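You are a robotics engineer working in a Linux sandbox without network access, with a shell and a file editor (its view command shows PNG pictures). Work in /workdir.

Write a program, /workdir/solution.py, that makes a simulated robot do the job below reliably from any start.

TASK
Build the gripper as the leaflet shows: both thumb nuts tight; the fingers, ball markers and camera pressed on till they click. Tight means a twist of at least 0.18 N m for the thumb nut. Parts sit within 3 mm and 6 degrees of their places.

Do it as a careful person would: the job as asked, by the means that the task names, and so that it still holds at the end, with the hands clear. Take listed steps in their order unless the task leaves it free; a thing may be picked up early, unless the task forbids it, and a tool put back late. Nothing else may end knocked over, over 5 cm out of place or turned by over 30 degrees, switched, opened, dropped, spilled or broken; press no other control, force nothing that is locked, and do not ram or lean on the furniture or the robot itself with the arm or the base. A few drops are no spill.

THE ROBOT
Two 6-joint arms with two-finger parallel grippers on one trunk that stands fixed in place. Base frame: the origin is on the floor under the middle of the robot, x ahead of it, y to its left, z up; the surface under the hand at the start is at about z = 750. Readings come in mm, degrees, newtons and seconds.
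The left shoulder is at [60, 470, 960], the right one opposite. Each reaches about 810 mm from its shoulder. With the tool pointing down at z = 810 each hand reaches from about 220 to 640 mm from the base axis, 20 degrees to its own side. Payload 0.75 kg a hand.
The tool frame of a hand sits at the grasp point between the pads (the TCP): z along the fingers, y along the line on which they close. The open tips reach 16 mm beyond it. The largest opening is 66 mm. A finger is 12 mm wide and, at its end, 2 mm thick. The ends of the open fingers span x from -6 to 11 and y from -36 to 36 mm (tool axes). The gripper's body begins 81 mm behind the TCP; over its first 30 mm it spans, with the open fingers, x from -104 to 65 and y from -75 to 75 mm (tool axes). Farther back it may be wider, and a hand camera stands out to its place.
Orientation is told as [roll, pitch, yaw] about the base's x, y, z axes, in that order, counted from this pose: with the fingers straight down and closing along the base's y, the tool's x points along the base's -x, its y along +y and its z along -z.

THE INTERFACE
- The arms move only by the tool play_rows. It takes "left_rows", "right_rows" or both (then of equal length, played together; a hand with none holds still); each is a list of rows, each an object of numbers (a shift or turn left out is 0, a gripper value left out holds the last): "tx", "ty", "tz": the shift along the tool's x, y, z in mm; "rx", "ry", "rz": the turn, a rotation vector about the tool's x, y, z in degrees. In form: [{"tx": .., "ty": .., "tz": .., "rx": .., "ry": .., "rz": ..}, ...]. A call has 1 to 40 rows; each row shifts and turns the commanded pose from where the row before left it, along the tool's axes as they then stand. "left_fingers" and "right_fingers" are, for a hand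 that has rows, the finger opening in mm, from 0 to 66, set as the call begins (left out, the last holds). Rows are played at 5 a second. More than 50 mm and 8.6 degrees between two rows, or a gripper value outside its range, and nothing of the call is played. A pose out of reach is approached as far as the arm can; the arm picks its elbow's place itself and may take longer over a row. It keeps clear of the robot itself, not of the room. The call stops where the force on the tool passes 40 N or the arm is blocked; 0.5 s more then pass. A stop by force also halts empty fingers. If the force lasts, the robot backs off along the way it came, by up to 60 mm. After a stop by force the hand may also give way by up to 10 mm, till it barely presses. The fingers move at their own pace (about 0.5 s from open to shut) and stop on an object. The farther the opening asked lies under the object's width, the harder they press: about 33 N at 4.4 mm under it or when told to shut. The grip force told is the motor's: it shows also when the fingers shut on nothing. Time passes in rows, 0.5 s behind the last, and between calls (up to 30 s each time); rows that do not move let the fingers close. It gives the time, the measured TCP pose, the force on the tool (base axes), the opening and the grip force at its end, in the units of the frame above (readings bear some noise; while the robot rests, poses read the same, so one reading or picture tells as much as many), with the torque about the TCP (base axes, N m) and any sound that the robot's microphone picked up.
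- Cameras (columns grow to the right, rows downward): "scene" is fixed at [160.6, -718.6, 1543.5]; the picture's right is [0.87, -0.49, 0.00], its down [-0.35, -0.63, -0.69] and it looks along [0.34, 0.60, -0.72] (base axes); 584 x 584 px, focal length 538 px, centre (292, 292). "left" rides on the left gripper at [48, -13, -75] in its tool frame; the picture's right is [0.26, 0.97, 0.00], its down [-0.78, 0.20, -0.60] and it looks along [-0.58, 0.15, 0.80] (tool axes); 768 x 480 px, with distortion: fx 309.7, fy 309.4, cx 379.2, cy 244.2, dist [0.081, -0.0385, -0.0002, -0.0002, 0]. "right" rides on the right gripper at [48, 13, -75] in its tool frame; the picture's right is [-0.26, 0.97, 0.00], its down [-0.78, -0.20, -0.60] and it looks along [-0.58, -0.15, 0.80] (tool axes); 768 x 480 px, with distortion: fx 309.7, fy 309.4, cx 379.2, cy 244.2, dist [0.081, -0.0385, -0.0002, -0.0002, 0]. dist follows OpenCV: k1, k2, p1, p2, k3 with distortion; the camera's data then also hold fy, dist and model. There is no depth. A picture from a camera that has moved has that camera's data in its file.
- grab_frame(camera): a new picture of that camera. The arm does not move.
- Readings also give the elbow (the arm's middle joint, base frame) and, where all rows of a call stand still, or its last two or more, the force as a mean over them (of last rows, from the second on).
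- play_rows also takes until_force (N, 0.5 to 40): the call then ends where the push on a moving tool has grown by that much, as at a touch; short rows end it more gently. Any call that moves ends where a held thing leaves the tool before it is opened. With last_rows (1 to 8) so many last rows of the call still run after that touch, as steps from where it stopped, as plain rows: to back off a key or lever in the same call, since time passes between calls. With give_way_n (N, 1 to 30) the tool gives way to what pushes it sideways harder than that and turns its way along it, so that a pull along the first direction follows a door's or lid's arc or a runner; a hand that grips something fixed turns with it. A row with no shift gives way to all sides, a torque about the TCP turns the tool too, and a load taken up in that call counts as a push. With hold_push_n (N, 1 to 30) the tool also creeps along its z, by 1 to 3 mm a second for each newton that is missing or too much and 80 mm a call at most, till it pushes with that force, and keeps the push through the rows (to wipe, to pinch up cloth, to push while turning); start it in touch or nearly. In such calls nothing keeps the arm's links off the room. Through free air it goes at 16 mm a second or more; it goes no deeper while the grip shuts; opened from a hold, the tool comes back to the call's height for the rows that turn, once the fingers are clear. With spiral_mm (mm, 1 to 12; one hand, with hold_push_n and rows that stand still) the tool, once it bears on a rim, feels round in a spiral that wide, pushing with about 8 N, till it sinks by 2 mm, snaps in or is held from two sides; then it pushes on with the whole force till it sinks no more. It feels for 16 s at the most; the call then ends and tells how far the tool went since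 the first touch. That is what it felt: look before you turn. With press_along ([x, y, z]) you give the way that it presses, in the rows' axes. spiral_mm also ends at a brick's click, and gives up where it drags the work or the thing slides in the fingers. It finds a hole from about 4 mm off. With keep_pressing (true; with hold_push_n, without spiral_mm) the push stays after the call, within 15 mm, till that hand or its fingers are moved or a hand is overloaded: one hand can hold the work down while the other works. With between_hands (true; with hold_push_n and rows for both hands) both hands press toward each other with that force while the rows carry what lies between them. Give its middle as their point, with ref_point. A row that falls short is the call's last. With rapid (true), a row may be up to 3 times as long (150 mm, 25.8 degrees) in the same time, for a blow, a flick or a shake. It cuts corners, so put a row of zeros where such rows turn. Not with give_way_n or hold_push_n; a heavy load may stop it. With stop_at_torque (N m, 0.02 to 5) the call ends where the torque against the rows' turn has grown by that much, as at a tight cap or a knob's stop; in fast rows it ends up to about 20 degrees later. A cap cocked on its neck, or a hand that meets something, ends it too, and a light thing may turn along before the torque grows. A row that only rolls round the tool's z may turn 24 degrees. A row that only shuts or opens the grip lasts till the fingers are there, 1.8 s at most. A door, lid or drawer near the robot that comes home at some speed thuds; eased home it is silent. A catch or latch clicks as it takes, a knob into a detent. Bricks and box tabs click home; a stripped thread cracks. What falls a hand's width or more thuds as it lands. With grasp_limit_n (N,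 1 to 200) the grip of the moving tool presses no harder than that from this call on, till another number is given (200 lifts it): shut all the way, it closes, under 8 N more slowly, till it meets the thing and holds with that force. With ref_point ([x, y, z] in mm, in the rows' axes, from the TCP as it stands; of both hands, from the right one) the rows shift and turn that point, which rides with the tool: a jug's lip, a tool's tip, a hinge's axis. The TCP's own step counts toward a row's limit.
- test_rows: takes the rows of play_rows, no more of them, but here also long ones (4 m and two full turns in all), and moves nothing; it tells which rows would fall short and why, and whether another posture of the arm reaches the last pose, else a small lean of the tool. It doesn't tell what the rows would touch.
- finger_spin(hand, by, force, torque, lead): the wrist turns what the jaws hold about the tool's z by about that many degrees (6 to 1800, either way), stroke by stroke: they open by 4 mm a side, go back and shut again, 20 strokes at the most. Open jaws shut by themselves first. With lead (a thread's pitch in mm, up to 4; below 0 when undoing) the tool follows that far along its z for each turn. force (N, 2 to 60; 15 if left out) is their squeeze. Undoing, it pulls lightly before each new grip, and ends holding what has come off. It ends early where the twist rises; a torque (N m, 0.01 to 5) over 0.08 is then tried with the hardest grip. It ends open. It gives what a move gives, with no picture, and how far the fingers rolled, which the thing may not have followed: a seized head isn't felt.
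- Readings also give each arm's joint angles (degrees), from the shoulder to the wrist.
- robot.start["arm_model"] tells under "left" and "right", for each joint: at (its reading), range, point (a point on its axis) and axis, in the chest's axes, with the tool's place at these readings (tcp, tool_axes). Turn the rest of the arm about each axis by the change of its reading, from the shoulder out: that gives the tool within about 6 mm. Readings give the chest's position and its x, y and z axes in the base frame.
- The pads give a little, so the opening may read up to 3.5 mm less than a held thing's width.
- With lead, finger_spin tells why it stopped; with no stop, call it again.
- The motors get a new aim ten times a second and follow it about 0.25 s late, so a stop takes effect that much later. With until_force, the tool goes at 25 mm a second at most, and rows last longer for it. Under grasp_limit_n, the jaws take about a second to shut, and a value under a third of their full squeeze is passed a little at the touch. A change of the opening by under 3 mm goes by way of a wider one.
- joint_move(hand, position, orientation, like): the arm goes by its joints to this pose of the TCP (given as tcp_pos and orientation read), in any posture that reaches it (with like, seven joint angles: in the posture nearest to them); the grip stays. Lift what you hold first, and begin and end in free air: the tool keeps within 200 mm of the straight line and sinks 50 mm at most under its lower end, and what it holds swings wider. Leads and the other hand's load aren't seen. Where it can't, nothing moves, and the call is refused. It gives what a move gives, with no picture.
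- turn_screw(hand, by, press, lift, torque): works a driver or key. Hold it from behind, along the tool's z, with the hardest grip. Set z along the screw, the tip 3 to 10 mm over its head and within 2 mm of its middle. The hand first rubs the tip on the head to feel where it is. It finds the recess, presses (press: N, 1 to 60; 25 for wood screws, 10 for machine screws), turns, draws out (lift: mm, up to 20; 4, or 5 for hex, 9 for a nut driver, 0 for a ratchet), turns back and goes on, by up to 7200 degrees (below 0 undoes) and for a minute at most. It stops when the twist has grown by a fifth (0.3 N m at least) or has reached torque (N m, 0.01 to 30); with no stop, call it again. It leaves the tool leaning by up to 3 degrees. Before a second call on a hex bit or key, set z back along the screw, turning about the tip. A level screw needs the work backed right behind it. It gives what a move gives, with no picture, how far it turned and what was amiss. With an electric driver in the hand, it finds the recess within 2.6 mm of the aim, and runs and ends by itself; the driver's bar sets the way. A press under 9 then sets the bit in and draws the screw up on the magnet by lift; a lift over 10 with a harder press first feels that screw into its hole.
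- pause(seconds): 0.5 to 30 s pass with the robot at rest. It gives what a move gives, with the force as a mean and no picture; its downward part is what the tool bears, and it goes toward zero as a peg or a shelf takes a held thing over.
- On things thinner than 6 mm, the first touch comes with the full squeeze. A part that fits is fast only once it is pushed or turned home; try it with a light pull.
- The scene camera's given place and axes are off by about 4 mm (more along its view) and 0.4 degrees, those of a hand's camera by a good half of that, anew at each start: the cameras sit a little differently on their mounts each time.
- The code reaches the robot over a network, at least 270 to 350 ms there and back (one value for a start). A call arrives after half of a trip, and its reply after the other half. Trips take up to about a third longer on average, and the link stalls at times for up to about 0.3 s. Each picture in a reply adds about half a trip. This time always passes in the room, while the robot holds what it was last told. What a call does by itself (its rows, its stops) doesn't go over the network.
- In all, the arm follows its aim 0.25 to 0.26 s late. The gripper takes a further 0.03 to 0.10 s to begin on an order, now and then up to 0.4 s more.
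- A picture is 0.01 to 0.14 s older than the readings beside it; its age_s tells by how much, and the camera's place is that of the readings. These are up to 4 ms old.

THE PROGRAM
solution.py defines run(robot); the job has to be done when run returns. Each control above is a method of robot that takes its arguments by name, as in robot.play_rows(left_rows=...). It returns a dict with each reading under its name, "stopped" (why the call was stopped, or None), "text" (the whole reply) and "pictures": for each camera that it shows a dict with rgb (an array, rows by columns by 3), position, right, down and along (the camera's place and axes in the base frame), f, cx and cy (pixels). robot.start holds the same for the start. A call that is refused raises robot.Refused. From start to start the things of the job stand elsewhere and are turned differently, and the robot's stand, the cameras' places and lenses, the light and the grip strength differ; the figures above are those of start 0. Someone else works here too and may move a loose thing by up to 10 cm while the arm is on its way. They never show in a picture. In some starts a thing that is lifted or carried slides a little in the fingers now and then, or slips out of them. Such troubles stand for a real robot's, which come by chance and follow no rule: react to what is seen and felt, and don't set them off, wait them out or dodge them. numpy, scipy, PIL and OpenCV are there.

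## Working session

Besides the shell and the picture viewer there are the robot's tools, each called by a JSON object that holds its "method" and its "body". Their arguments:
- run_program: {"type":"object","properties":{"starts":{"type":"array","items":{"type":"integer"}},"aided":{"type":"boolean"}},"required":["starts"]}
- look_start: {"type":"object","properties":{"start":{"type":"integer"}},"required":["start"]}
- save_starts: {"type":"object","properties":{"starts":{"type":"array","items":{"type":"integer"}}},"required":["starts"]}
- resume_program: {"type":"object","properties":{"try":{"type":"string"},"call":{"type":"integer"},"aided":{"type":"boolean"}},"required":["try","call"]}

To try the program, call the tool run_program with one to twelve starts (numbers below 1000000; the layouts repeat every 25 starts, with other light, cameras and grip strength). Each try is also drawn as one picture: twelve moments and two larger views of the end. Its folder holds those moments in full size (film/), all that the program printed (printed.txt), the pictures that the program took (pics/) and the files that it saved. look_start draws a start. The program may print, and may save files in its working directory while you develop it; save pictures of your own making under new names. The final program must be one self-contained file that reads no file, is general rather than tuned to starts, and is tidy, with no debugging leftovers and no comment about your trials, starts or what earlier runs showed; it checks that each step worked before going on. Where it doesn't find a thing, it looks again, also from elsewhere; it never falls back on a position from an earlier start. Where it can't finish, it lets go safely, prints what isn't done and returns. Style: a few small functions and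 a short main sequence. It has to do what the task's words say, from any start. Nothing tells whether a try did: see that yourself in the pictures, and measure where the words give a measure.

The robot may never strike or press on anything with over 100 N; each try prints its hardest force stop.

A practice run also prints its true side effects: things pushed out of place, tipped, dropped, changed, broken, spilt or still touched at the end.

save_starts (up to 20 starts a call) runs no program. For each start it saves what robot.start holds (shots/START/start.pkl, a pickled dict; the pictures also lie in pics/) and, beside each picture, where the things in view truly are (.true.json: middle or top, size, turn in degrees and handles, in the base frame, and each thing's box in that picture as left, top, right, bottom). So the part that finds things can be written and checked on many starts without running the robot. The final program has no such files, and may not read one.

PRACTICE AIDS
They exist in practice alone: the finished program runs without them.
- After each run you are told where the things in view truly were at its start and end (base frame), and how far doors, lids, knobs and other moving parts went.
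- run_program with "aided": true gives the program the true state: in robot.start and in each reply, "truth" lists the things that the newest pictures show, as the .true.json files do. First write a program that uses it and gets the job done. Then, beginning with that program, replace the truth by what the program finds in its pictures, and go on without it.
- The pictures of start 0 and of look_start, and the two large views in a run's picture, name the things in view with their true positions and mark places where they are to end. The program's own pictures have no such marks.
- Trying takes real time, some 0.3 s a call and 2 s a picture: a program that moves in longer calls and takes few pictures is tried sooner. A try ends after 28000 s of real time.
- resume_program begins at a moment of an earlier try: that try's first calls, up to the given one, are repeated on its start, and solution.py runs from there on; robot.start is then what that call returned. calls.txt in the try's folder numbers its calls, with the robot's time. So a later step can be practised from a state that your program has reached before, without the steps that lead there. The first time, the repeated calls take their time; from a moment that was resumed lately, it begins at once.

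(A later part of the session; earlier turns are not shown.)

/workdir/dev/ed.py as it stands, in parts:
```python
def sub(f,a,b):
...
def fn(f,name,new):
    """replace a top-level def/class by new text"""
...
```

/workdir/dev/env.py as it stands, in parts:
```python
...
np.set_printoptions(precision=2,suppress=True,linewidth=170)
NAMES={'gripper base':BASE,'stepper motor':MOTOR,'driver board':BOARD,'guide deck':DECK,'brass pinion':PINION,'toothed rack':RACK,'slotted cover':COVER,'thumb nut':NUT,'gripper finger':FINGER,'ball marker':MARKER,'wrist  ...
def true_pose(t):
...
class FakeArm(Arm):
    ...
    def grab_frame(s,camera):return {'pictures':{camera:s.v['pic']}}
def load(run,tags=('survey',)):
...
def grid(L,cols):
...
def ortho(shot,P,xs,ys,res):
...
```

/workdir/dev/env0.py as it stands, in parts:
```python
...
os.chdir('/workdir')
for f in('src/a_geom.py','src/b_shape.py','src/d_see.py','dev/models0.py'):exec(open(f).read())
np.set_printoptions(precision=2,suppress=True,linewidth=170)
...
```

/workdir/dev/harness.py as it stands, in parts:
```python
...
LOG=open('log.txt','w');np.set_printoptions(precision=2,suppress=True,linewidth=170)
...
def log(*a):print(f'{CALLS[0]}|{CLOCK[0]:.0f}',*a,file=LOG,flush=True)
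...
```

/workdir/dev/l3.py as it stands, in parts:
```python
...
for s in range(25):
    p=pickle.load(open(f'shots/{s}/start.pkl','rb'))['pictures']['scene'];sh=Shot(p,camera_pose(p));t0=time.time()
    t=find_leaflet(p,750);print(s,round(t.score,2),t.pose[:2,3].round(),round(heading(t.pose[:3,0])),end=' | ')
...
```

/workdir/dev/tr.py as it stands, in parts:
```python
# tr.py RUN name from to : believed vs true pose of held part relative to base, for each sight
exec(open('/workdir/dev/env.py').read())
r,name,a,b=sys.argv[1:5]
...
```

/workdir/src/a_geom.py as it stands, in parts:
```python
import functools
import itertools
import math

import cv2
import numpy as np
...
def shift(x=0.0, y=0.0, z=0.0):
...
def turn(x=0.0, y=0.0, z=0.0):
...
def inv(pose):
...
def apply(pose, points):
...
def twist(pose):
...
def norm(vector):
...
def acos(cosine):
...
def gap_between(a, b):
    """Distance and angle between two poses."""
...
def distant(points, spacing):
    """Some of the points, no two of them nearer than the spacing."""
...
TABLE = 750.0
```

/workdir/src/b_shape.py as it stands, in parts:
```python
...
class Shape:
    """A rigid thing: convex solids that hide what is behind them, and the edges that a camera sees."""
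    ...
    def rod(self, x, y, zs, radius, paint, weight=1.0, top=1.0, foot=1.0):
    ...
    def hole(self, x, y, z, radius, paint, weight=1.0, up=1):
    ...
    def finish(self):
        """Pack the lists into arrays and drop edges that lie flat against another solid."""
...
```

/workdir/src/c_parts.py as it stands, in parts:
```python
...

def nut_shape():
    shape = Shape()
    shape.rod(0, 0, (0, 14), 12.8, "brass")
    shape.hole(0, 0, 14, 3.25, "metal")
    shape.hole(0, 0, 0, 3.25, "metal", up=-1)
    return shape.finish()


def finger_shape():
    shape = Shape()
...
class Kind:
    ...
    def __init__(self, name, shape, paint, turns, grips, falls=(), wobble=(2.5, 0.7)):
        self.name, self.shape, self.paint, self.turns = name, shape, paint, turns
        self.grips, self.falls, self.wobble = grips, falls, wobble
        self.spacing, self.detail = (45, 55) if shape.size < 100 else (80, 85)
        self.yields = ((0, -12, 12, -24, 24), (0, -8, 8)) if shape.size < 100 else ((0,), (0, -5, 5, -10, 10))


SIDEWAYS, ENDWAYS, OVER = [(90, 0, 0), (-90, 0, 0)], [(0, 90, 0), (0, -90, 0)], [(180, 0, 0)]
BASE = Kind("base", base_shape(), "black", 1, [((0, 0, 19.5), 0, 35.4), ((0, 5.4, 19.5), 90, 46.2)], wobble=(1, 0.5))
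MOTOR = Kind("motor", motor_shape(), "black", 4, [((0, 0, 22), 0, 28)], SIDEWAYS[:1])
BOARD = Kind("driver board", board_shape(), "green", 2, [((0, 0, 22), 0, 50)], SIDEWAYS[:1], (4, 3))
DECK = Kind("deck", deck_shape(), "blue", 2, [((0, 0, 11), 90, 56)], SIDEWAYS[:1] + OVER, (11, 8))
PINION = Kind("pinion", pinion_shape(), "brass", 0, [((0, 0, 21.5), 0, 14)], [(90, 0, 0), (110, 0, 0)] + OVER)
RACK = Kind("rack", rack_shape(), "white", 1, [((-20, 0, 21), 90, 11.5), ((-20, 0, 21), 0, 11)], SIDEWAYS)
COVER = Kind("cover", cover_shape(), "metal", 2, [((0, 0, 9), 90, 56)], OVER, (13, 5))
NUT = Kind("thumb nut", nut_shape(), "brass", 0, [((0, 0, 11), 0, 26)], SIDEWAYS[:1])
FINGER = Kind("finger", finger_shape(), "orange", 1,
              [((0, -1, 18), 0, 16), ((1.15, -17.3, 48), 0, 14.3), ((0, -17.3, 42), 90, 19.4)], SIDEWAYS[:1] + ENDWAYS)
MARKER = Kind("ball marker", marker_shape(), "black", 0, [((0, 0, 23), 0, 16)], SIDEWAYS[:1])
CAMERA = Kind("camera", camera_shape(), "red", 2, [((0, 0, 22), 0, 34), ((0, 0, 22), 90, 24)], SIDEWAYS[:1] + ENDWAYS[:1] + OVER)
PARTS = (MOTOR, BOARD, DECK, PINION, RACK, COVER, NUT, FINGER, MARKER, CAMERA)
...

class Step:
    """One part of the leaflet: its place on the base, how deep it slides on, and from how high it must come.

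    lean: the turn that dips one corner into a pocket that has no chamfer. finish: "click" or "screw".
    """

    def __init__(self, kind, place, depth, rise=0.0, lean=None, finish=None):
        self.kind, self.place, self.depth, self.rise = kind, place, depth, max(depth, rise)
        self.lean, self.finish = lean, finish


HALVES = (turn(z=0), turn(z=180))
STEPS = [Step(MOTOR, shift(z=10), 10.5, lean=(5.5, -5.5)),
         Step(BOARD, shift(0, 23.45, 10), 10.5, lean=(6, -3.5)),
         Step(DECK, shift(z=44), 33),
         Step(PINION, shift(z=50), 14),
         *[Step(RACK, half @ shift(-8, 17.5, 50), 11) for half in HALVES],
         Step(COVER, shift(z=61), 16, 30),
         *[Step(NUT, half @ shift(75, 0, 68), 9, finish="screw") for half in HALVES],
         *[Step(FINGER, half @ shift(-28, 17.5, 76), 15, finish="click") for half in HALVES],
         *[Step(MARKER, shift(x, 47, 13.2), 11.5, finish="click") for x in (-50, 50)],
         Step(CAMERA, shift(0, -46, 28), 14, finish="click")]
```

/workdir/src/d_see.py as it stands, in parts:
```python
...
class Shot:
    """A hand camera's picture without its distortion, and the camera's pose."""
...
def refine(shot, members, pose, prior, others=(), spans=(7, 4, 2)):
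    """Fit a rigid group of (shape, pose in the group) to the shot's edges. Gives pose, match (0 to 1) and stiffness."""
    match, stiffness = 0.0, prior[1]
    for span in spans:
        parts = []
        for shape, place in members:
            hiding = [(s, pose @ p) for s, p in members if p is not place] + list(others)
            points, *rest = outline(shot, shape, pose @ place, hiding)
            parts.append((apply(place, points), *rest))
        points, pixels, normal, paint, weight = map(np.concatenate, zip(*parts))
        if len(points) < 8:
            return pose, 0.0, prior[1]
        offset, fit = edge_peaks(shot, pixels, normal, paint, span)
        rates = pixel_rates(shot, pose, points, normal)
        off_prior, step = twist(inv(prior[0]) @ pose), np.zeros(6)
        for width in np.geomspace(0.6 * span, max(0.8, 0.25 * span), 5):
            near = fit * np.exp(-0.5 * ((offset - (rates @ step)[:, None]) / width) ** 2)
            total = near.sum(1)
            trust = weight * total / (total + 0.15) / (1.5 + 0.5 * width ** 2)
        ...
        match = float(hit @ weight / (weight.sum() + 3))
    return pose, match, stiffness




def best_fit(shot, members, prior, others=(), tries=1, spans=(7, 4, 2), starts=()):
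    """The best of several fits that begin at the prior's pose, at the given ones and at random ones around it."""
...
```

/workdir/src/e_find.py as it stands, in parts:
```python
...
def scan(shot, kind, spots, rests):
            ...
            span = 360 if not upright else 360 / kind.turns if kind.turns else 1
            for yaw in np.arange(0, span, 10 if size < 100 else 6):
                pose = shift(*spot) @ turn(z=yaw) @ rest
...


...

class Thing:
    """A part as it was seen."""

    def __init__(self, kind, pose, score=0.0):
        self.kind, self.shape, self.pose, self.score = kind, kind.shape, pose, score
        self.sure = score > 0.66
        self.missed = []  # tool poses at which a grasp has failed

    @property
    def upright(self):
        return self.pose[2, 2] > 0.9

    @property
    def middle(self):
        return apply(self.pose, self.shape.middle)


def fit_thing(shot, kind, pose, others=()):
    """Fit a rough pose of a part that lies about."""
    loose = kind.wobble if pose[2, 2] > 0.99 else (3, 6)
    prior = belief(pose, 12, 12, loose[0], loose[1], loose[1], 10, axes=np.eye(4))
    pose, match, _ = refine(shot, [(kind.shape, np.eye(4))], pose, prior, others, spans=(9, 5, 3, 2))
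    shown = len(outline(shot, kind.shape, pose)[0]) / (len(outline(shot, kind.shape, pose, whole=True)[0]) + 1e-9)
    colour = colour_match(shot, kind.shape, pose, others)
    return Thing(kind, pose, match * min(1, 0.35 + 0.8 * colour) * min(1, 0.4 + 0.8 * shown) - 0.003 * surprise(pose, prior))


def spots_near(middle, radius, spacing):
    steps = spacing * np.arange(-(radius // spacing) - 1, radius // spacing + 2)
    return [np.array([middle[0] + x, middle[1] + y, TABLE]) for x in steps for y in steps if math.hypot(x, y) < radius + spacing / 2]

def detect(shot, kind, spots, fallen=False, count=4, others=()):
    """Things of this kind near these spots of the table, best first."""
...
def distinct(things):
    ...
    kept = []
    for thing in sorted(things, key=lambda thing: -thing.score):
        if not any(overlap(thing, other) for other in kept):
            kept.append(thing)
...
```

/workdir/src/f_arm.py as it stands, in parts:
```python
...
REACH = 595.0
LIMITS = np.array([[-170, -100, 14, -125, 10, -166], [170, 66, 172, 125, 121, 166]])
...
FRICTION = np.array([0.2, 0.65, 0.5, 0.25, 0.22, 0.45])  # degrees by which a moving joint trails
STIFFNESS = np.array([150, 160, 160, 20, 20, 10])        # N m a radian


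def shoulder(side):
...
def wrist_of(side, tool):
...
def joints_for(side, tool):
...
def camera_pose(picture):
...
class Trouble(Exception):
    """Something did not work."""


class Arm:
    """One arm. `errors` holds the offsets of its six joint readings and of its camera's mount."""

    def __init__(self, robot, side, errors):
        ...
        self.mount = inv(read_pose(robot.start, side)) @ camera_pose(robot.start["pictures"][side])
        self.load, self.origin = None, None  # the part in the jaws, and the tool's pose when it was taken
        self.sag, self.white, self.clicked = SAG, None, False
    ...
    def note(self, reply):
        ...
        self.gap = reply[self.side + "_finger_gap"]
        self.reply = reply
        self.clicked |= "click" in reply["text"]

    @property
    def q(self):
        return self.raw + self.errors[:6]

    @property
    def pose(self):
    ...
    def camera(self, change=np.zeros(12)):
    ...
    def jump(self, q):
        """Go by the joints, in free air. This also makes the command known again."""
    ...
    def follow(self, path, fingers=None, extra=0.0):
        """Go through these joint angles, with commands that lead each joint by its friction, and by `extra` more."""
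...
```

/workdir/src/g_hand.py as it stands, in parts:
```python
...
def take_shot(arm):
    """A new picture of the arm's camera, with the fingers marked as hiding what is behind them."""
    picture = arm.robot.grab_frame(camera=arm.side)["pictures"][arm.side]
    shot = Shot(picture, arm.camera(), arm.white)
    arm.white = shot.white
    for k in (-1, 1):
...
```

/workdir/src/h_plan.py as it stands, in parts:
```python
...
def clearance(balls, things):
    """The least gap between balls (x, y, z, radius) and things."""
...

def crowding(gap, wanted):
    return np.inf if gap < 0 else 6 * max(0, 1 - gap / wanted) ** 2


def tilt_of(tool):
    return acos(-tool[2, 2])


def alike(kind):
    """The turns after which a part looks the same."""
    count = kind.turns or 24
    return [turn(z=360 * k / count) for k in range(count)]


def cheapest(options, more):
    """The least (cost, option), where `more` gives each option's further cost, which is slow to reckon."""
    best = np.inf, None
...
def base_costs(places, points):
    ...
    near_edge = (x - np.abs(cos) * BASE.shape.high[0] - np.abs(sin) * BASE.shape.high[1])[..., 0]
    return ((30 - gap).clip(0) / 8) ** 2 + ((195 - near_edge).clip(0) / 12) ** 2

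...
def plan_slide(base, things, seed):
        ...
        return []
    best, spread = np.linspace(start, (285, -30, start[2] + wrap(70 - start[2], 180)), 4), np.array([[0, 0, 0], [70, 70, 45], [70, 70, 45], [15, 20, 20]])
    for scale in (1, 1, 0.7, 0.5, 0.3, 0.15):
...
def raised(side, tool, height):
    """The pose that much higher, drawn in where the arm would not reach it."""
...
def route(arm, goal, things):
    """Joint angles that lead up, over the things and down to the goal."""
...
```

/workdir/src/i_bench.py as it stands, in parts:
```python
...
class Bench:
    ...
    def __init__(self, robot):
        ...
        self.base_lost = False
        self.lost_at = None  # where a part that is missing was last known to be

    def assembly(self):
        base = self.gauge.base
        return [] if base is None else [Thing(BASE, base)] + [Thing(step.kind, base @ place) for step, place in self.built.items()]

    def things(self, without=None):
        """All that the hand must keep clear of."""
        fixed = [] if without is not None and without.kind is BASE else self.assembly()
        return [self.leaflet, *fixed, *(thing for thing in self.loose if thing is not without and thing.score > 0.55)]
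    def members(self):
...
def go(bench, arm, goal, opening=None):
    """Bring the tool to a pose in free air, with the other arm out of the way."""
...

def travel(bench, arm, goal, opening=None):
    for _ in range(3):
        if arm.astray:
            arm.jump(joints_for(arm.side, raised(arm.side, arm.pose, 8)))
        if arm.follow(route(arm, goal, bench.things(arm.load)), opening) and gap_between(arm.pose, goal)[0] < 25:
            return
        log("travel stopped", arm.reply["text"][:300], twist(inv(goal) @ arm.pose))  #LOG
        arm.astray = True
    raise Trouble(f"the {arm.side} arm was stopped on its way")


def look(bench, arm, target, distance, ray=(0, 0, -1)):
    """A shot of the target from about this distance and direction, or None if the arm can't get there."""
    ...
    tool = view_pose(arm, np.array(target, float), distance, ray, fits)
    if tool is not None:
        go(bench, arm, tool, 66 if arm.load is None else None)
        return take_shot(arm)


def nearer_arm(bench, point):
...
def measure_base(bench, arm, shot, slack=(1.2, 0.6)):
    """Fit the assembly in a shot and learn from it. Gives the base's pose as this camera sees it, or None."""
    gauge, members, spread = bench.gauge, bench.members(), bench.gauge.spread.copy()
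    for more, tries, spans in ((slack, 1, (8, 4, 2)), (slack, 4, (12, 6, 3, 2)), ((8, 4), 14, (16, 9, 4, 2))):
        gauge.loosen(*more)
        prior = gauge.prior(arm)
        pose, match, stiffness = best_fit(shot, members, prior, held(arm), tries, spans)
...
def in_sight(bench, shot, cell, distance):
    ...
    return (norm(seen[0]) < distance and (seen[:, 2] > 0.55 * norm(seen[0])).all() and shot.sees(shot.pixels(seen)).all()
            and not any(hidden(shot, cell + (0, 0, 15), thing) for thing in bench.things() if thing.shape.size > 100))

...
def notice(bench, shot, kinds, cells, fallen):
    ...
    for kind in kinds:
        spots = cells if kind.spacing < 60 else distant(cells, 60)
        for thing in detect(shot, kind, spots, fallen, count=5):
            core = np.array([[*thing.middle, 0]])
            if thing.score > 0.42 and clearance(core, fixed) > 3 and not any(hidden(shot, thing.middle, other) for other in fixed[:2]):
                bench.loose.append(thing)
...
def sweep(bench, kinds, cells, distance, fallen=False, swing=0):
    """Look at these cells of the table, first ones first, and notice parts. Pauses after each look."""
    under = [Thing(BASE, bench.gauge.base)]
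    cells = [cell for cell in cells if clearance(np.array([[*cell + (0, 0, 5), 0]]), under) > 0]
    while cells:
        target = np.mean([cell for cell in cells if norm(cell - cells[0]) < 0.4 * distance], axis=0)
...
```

View /workdir/tmp/a.png

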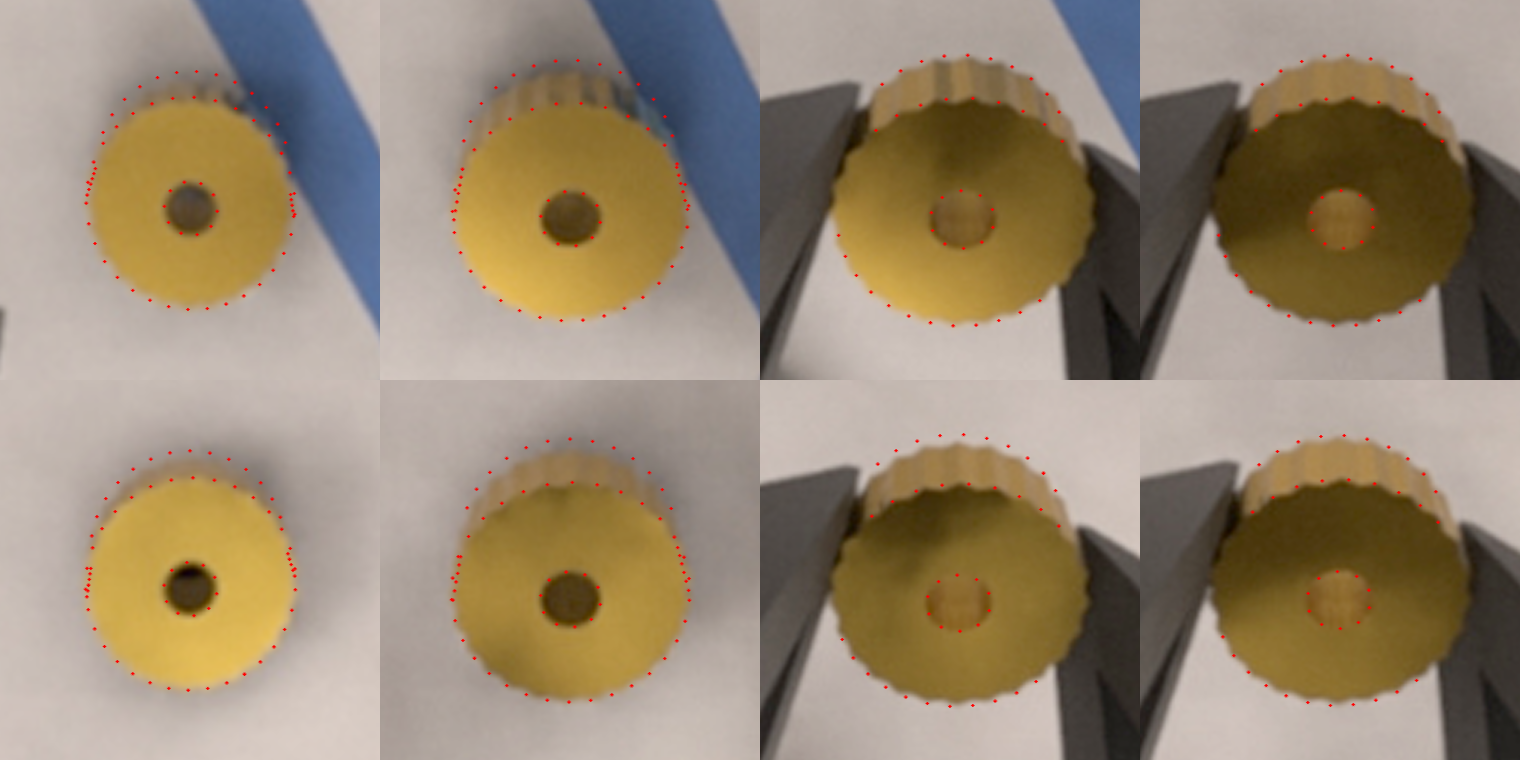

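```bash
cd /workdir; cat > tmp/q.py <<'E'
exec(open('/workdir/dev/env.py').read())
L=[]
for f in sorted(glob.glob('runs/01[4-7]_start*/k/*.pkl')):
    d=pickle.load(open(f,'rb'))
    for t in d['truth'] or []:
        if t['name']=='thumb nut' and 'box' in t:
            v=np.array(t['centre'])-d['pose'][:3,3];el=-v[2]/norm(v);b=t['box']
            if (el<.5 or t['tilt']>20) and b[2]-b[0]>22 and b[0]>5 and b[2]<760 and b[1]>5 and b[3]<470:L.append((norm(v)*el*(t['tilt']<20),f,t['box'],el))
L.sort();print(len(L));I=[]
for _,f,b,el in L[:12]:
    print(f,b,el)
    im=cv2.imread(f[:f.rindex('/')+5]+'.jpg');c=((b[0]+b[2])//2,(b[1]+b[3])//2)
    I.append(cv2.resize(cv2.getRectSubPix(im,(64,64),c),(256,256),interpolation=cv2.INTER_CUBIC))
cv2.imwrite('tmp/a.png',grid(I,6))
E
python tmp/q.py
```

```text
0Traceback (most recent call last):
  File "/workdir/tmp/q.py", line 14, in <module>
    cv2.imwrite('tmp/a.png',grid(I,6))
                            ~~~~^^^^^
  File "<string>", line 30, in grid
IndexError: list index out of range
```

View /workdir/tmp/a.png

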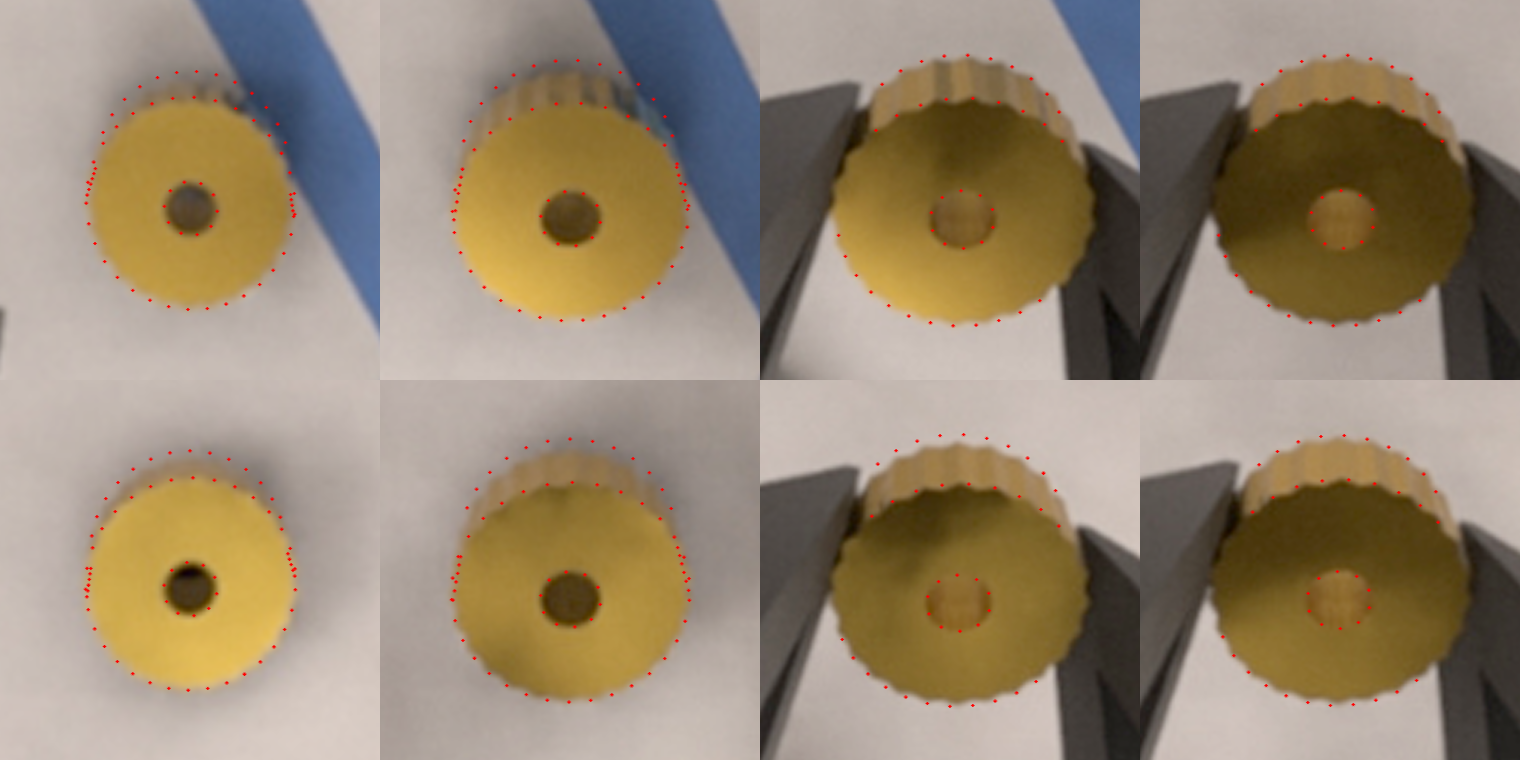

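```bash
cd /workdir; cp -r src tmp/src_017; python - <<'E'
exec(open('dev/ed.py').read())
# ---- parts
fn('c_parts.py','nut_shape','''
def nut_shape():
    shape = Shape(2)
    shape.rod(0, 0, (0, 4), 7, "brass", 0)
    shape.rod(0, 0, (4, 14), 12.5, "brass")
    shape.hole(0, 0, 14, 3.25, "metal")
    shape.hole(0, 0, 0, 3.25, "metal", up=-1)
    return shape.finish()
''')
sub('c_parts.py','''        self.spacing, self.detail = (45, 55) if shape.size < 100 else (80, 85)
        self.yields = ((0, -12, 12, -24, 24), (0, -8, 8)) if shape.size < 100 else ((0,), (0, -5, 5, -10, 10))
''','''        self.long = shape.size > 100
        self.spacing, self.detail = (80, 85) if self.long else (45, 55)
        self.yields = ((0,), (0, -5, 5, -10, 10)) if self.long else ((0, -12, 12, -24, 24), (0, -8, 8))
''')
sub('c_parts.py','SIDEWAYS, ENDWAYS, OVER = [(90, 0, 0), (-90, 0, 0)], [(0, 90, 0), (0, -90, 0)], [(180, 0, 0)]','SIDEWAYS, ENDWAYS, ASLANT = [(90, 0, 0), (-90, 0, 0)], [(0, 90, 0), (0, -90, 0)], [(17, 0, 0)]')
sub('c_parts.py','SIDEWAYS[:1] + OVER, (11, 8))','ASLANT + SIDEWAYS[:1], (11, 8))')
sub('c_parts.py','[(90, 0, 0), (110, 0, 0)] + OVER)','[(90, 0, 0), (110, 0, 0), (180, 0, 0)])')
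sub('c_parts.py','90, 56)], OVER, (13, 5))','90, 56)], ASLANT, (13, 5))')
sub('c_parts.py','[((0, 0, 11), 0, 26)]','[((0, 1.5, 11), 0, 25)]')
sub('c_parts.py',' + ENDWAYS[:1] + OVER)',' + ENDWAYS[:1])')
fn('c_parts.py','Step','''
class Step:
    """One part of the leaflet: its place on the base, how deep it slides on, and from how high it must come.

    lean: the turn that dips one corner into a pocket that has no chamfer. finish: "click" or "screw".
    host: the step of a sliding part that carries this one; the place is then counted from that part.
    """

    def __init__(self, kind, place, depth, rise=0.0, lean=None, finish=None, host=None):
        self.kind, self.place, self.depth, self.rise = kind, place, depth, max(depth, rise)
        self.lean, self.finish, self.host = lean, finish, host
''')
s=open('src/c_parts.py').read();i=s.index('HALVES = ')
open('src/c_parts.py','w').write(s[:i]+'''HALVES = (turn(z=0), turn(z=180))
RACK_STEPS = [Step(RACK, half @ shift(-8, 17.5, 50), 11) for half in HALVES]
STEPS = [Step(MOTOR, shift(z=10), 10.5, lean=(5.5, -5.5)),
         Step(BOARD, shift(0, 23.45, 10), 10.5, lean=(6, -3.5)),
         Step(DECK, shift(z=44), 31),
         Step(PINION, shift(z=50), 12.6),
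         *RACK_STEPS,
         Step(COVER, shift(z=61), 14, 30),
         *[Step(NUT, half @ shift(75, 0, 68), 7, finish="screw") for half in HALVES],
         *[Step(FINGER, shift(-20, 0, 26), 15, finish="click", host=rack) for rack in RACK_STEPS],
         *[Step(MARKER, shift(x, 47, 13.2), 11.5, finish="click") for x in (-50, 50)],
         Step(CAMERA, shift(0, -46, 28), 14, finish="click")]

''')
sub('d_see.py','''    return pose, match, stiffness




def best_fit''','''    return pose, match, stiffness


def best_fit''')
# ---- finding
sub('e_find.py','10 if size < 100 else 6','6 if kind.long else 10')
fn('e_find.py','Thing','''
class Thing:
    """A part as it was seen."""

    def __init__(self, kind, pose, score=0.0):
        self.kind, self.shape, self.pose, self.score = kind, kind.shape, pose, score
        self.sure = score > (0.66 if self.upright else 0.72)
        self.missed = []  # tool poses at which a grasp has failed

    @property
    def upright(self):
        return self.pose[2, 2] > 0.9

    @property
    def middle(self):
        return apply(self.pose, self.shape.middle)

    def off(self, pose):
        """How far (mm, degrees) it lies from a pose, not counting turns after which it looks the same."""
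        angles = [gap_between(self.pose @ same, pose)[1] for same in alike(self.kind)]
        return (norm(self.middle - apply(pose, self.shape.middle)),
                min(angles) if self.kind.turns else acos(self.pose[:3, 2] @ pose[:3, 2]))


def alike(kind):
    """The turns after which a part looks the same."""
    count = kind.turns or 24
    return [turn(z=360 * k / count) for k in range(count)]
''')
fn('h_plan.py','alike','')
sub('e_find.py','''    loose = kind.wobble if pose[2, 2] > 0.99 else (3, 6)
''','''    stands = pose[2, 2] > 0.99 and pose[2, 3] < TABLE + kind.wobble[0] + 7
    loose = kind.wobble if stands else np.maximum(kind.wobble, (4, 8))
''')
fn('e_find.py','spots_near','''
def spots_near(middle, radius, spacing, level=TABLE):
    steps = spacing * np.arange(-(radius // spacing) - 1, radius // spacing + 2)
    return [np.array([middle[0] + x, middle[1] + y, level]) for x in steps for y in steps if math.hypot(x, y) < radius + spacing / 2]
''')
sub('e_find.py','key=lambda thing: -thing.score):\n        if not any(overlap','key=lambda thing: -thing.score - 0.04 * thing.upright):\n        if not any(overlap')
# ---- arm
sub('f_arm.py','''STIFFNESS = np.array([150, 160, 160, 20, 20, 10])        # N m a radian
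''','''STIFFNESS = np.array([150, 160, 160, 20, 20, 10])        # N m a radian
TRUNK = (865, 910, 960, 1000), (208, 187, 150, 130)      # heights, and the least x of the hand's body at each
''')
fn('f_arm.py','strain','''
def crowding(gap, wanted):
    return np.inf if gap < 0 else 6 * max(0, 1 - gap / wanted) ** 2


def strain(side, tool):
    """How awkward a pose is for the arm: 0 is easy, infinite is out of reach."""
    span = norm(wrist_of(side, tool))
    if span > REACH:
        return np.inf
    q, body = joints_for(side, tool), apply(tool, [(0, -35, -80), (0, 35, -80), (0, 0, -150)])
    if (q < LIMITS[0]).any() or (q > LIMITS[1]).any():
        return np.inf
    excess = np.array([(span - 560) / 25, (abs(q[5]) - 140) / 20, (30 - q[4]) / 15, abs(q[3]) / 90]).clip(0)
    return excess @ excess + crowding((body[:, 0] - np.interp(body[:, 2], *TRUNK)).min(), 20)
''')
fn('h_plan.py','crowding','')
sub('f_arm.py','''    """Something did not work."""
''','''    """Something did not work."""


class Stuck(Trouble):
    """An arm did not get where it was sent."""
''')
sub('f_arm.py',"# the part in the jaws, and the tool's pose when it was taken","# the part in the jaws, and its pose when it was taken")
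sub('f_arm.py','''        self.reply = reply
        self.clicked |= "click" in reply["text"]
''','''        self.reply = reply
        self.listen(reply)

    def listen(self, reply):
        """Keep track of whether the held part has clicked home, and not come off again."""
        for sound in re.findall(r"\\b(snap|pop)\\b", reply["text"].partition("heard")[2]):
            self.clicked = sound == "snap"
''')
sub('a_geom.py','import math\n','import math\nimport re\n')
sub('g_hand.py','''    picture = arm.robot.grab_frame(camera=arm.side)["pictures"][arm.side]
    shot = Shot(picture, arm.camera(), arm.white)
''','''    reply = arm.robot.grab_frame(camera=arm.side)
    arm.listen(reply)
    shot = Shot(reply["pictures"][arm.side], arm.camera(), arm.white)
''')
sub('h_plan.py','(195 - near_edge)','(222 - near_edge)')
sub('h_plan.py','(285, -30, start[2]','(290, -30, start[2]')
# ---- bench
sub('i_bench.py','''        self.lost_at = None  # where a part that is missing was last known to be
''','''        self.lost_at = None  # where a part that is missing was last known to be
        self.moves = 0       # how often a part was only brought nearer since the last one was built on

    def place_of(self, step):
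        return step.place if step.host is None else self.built[step.host] @ step.place

    def open_steps(self, kind):
        return [step for step in STEPS if step.kind is kind and step not in self.built]
''')
fn('i_bench.py','travel','''
def travel(bench, arm, goal, opening=None):
    for _ in range(3):
        if arm.astray:
            arm.jump(joints_for(arm.side, raised(arm.side, arm.pose, 8)))
        arm.follow(route(arm, goal, bench.things(arm.load)), opening)
        if max(np.divide(gap_between(arm.pose, goal), (25, 12))) < 1:
            return
        log("travel stopped", arm.reply["text"][:300], twist(inv(goal) @ arm.pose))  #LOG
        arm.astray = True
    raise Stuck(f"the {arm.side} arm was stopped on its way")
''')
sub('i_bench.py','''    if tool is not None:
        go(bench, arm, tool, 66 if arm.load is None else None)
        return take_shot(arm)
''','''    if tool is not None:
        with contextlib.suppress(Stuck):
            go(bench, arm, tool, 66 if arm.load is None else None)
            return take_shot(arm)
''')
sub('a_geom.py','import functools\n','import contextlib\nimport functools\n')
sub('i_bench.py','''    gauge, members, spread = bench.gauge, bench.members(), bench.gauge.spread.copy()
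''','''    gauge, members, spread = bench.gauge, bench.members(), bench.gauge.spread.copy()
    if arm.load is not None and arm.load.kind.long:  # it hides most of the base, so earlier views count for more
        slack = (0.5, 0.08)
''')
sub('i_bench.py','if thing.shape.size > 100))','if thing.kind.long))')
sub('i_bench.py','''        spots = cells if kind.spacing < 60 else distant(cells, 60)
        for thing in detect(shot, kind, spots, fallen, count=5):
            core = np.array([[*thing.middle, 0]])
            if thing.score > 0.42 and clearance(core, fixed) > 3 and''','''        for thing in detect(shot, kind, distant(cells, 60) if kind.long else cells, fallen, count=5):
            core = np.array([[*thing.middle, 0]])
            if thing.score > 0.42 and clearance(core, fixed) > 1 and''')
sub('i_bench.py','''    under = [Thing(BASE, bench.gauge.base)]
    cells = [cell for cell in cells if clearance(np.array([[*cell + (0, 0, 5), 0]]), under) > 0]
''','''    cells = [cell for cell in cells if clearance(np.array([[*cell + (0, 0, 5), 0]]), bench.assembly()) > 0]
''')
E
grep -n "TRUE" runs/017_*/log.txt | grep rack | cut -c1-200 | head -20; grep -h "heard" runs/01[678]_*/log.txt | cut -c1-250 | head -20; grep -h "slipped" runs/01[5678]_*/log.txt -B3 | cut -c1-200 | head -40
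```

```text
runs/017_start17/log.txt:188:268|772   seat rack 0.77 [ 0.16 -1.45 -0.12  1.02  0.42  0.73] TRUE [-0.6  0.7 -0.2] yaw 0 tilt 0
runs/017_start17/log.txt:228:310|862   seat rack 0.84 [ 0.17  0.27 -0.42  0.31 -0.98 -0.07] TRUE [ 0.4  0.6 -0.1] yaw 0 tilt 0
runs/017_start2/log.txt:151:170|442   seat rack 0.81 [ 0.13  0.29 -0.21  1.5   0.11 -0.37] TRUE [-0.1 -0.3 -0.1] yaw 0 tilt 0
123|342    > play_rows None heard: snap
133|353    > play_rows None heard: pop
143|368    > play_rows None heard: snap
153|379    > play_rows None heard: pop
182|418    > play_rows None heard: snap
192|428    > play_rows None heard: pop
299|658    > play_rows None heard: snap
309|671    > play_rows None heard: pop
355|795    > play_rows None heard: snap
365|811    > play_rows None heard: pop
374|825    > play_rows None heard: snap
386|844    > play_rows None heard: pop
394|856    > play_rows None heard: snap
396|859    > play_rows None heard: pop
432|948    > play_rows None heard: snap
443|962    > joint_move None heard: pop
459|992    > play_rows None heard: snap
461|994    > play_rows None heard: pop
530|1175    > play_rows None heard: snap
540|1188    > play_rows None heard: pop
    if not arm.play([end - back - 2 * FRICTION * sense] * 2 + [end - back * part for part in np.linspace(0.8, 0, 6)]):
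           ~~~~~~~~^^^^^^^^^^^^^^^^^^^^^^^^^^^^^^^^^^^^^^^^^^^^^^^^^^^^^^^^^^^^^^^^^^^^^^^^^^^^^^^^^^^^^^^^^^^^^^^^^^
  File "solution.py", line 881, in play
    raise Trouble("it slipped out of the jaws")
<run_path>.Trouble: it slipped out of the jaws
--
125|372   refit motor [np.float64(0.75)] [ 0.41  0.26 -1.58  0.19 -1.44 -0.92] off 10
127|378   at grasp [-0.51 -0.2   0.45  0.07  0.08  0.04] gap 27.3 28
128|381    > play_rows stopped in row 7 (left hand): the held thing left the tool; the commanded pose is now the measured one stopped in row 7 (left hand): the held thing left the tool; the commanded 
128|381 TROUBLE x it slipped out of the jaws
```

```bash
cd /workdir; cat > tmp/q.py <<'E'
exec(open('/workdir/dev/env.py').read())
L=[]
for s in range(25):
    st=pickle.load(open(f'shots/{s}/start.pkl','rb'));pic=st['pictures']['scene'];sh=Shot(pic,camera_pose(pic))
    im,ok,_=ortho(sh,shift(0,0,750),(150,800),(-700,700),3.6);im=im*ok[...,None]
    im=np.ascontiguousarray(im.transpose(1,0,2)[::-1,::-1]).astype('uint8')
    cv2.rectangle(im,(int((700-620)/3.6),int((800-520)/3.6)),(int((700+620)/3.6),int((800-260)/3.6)),(0,255,0),1)
    cv2.putText(im,str(s),(3,14),0,.5,(0,255,255));L.append(im)
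cv2.imwrite('tmp/a.png',grid(L[:24],4));print('ok')
E
python tmp/q.py
```

```text
ok
```

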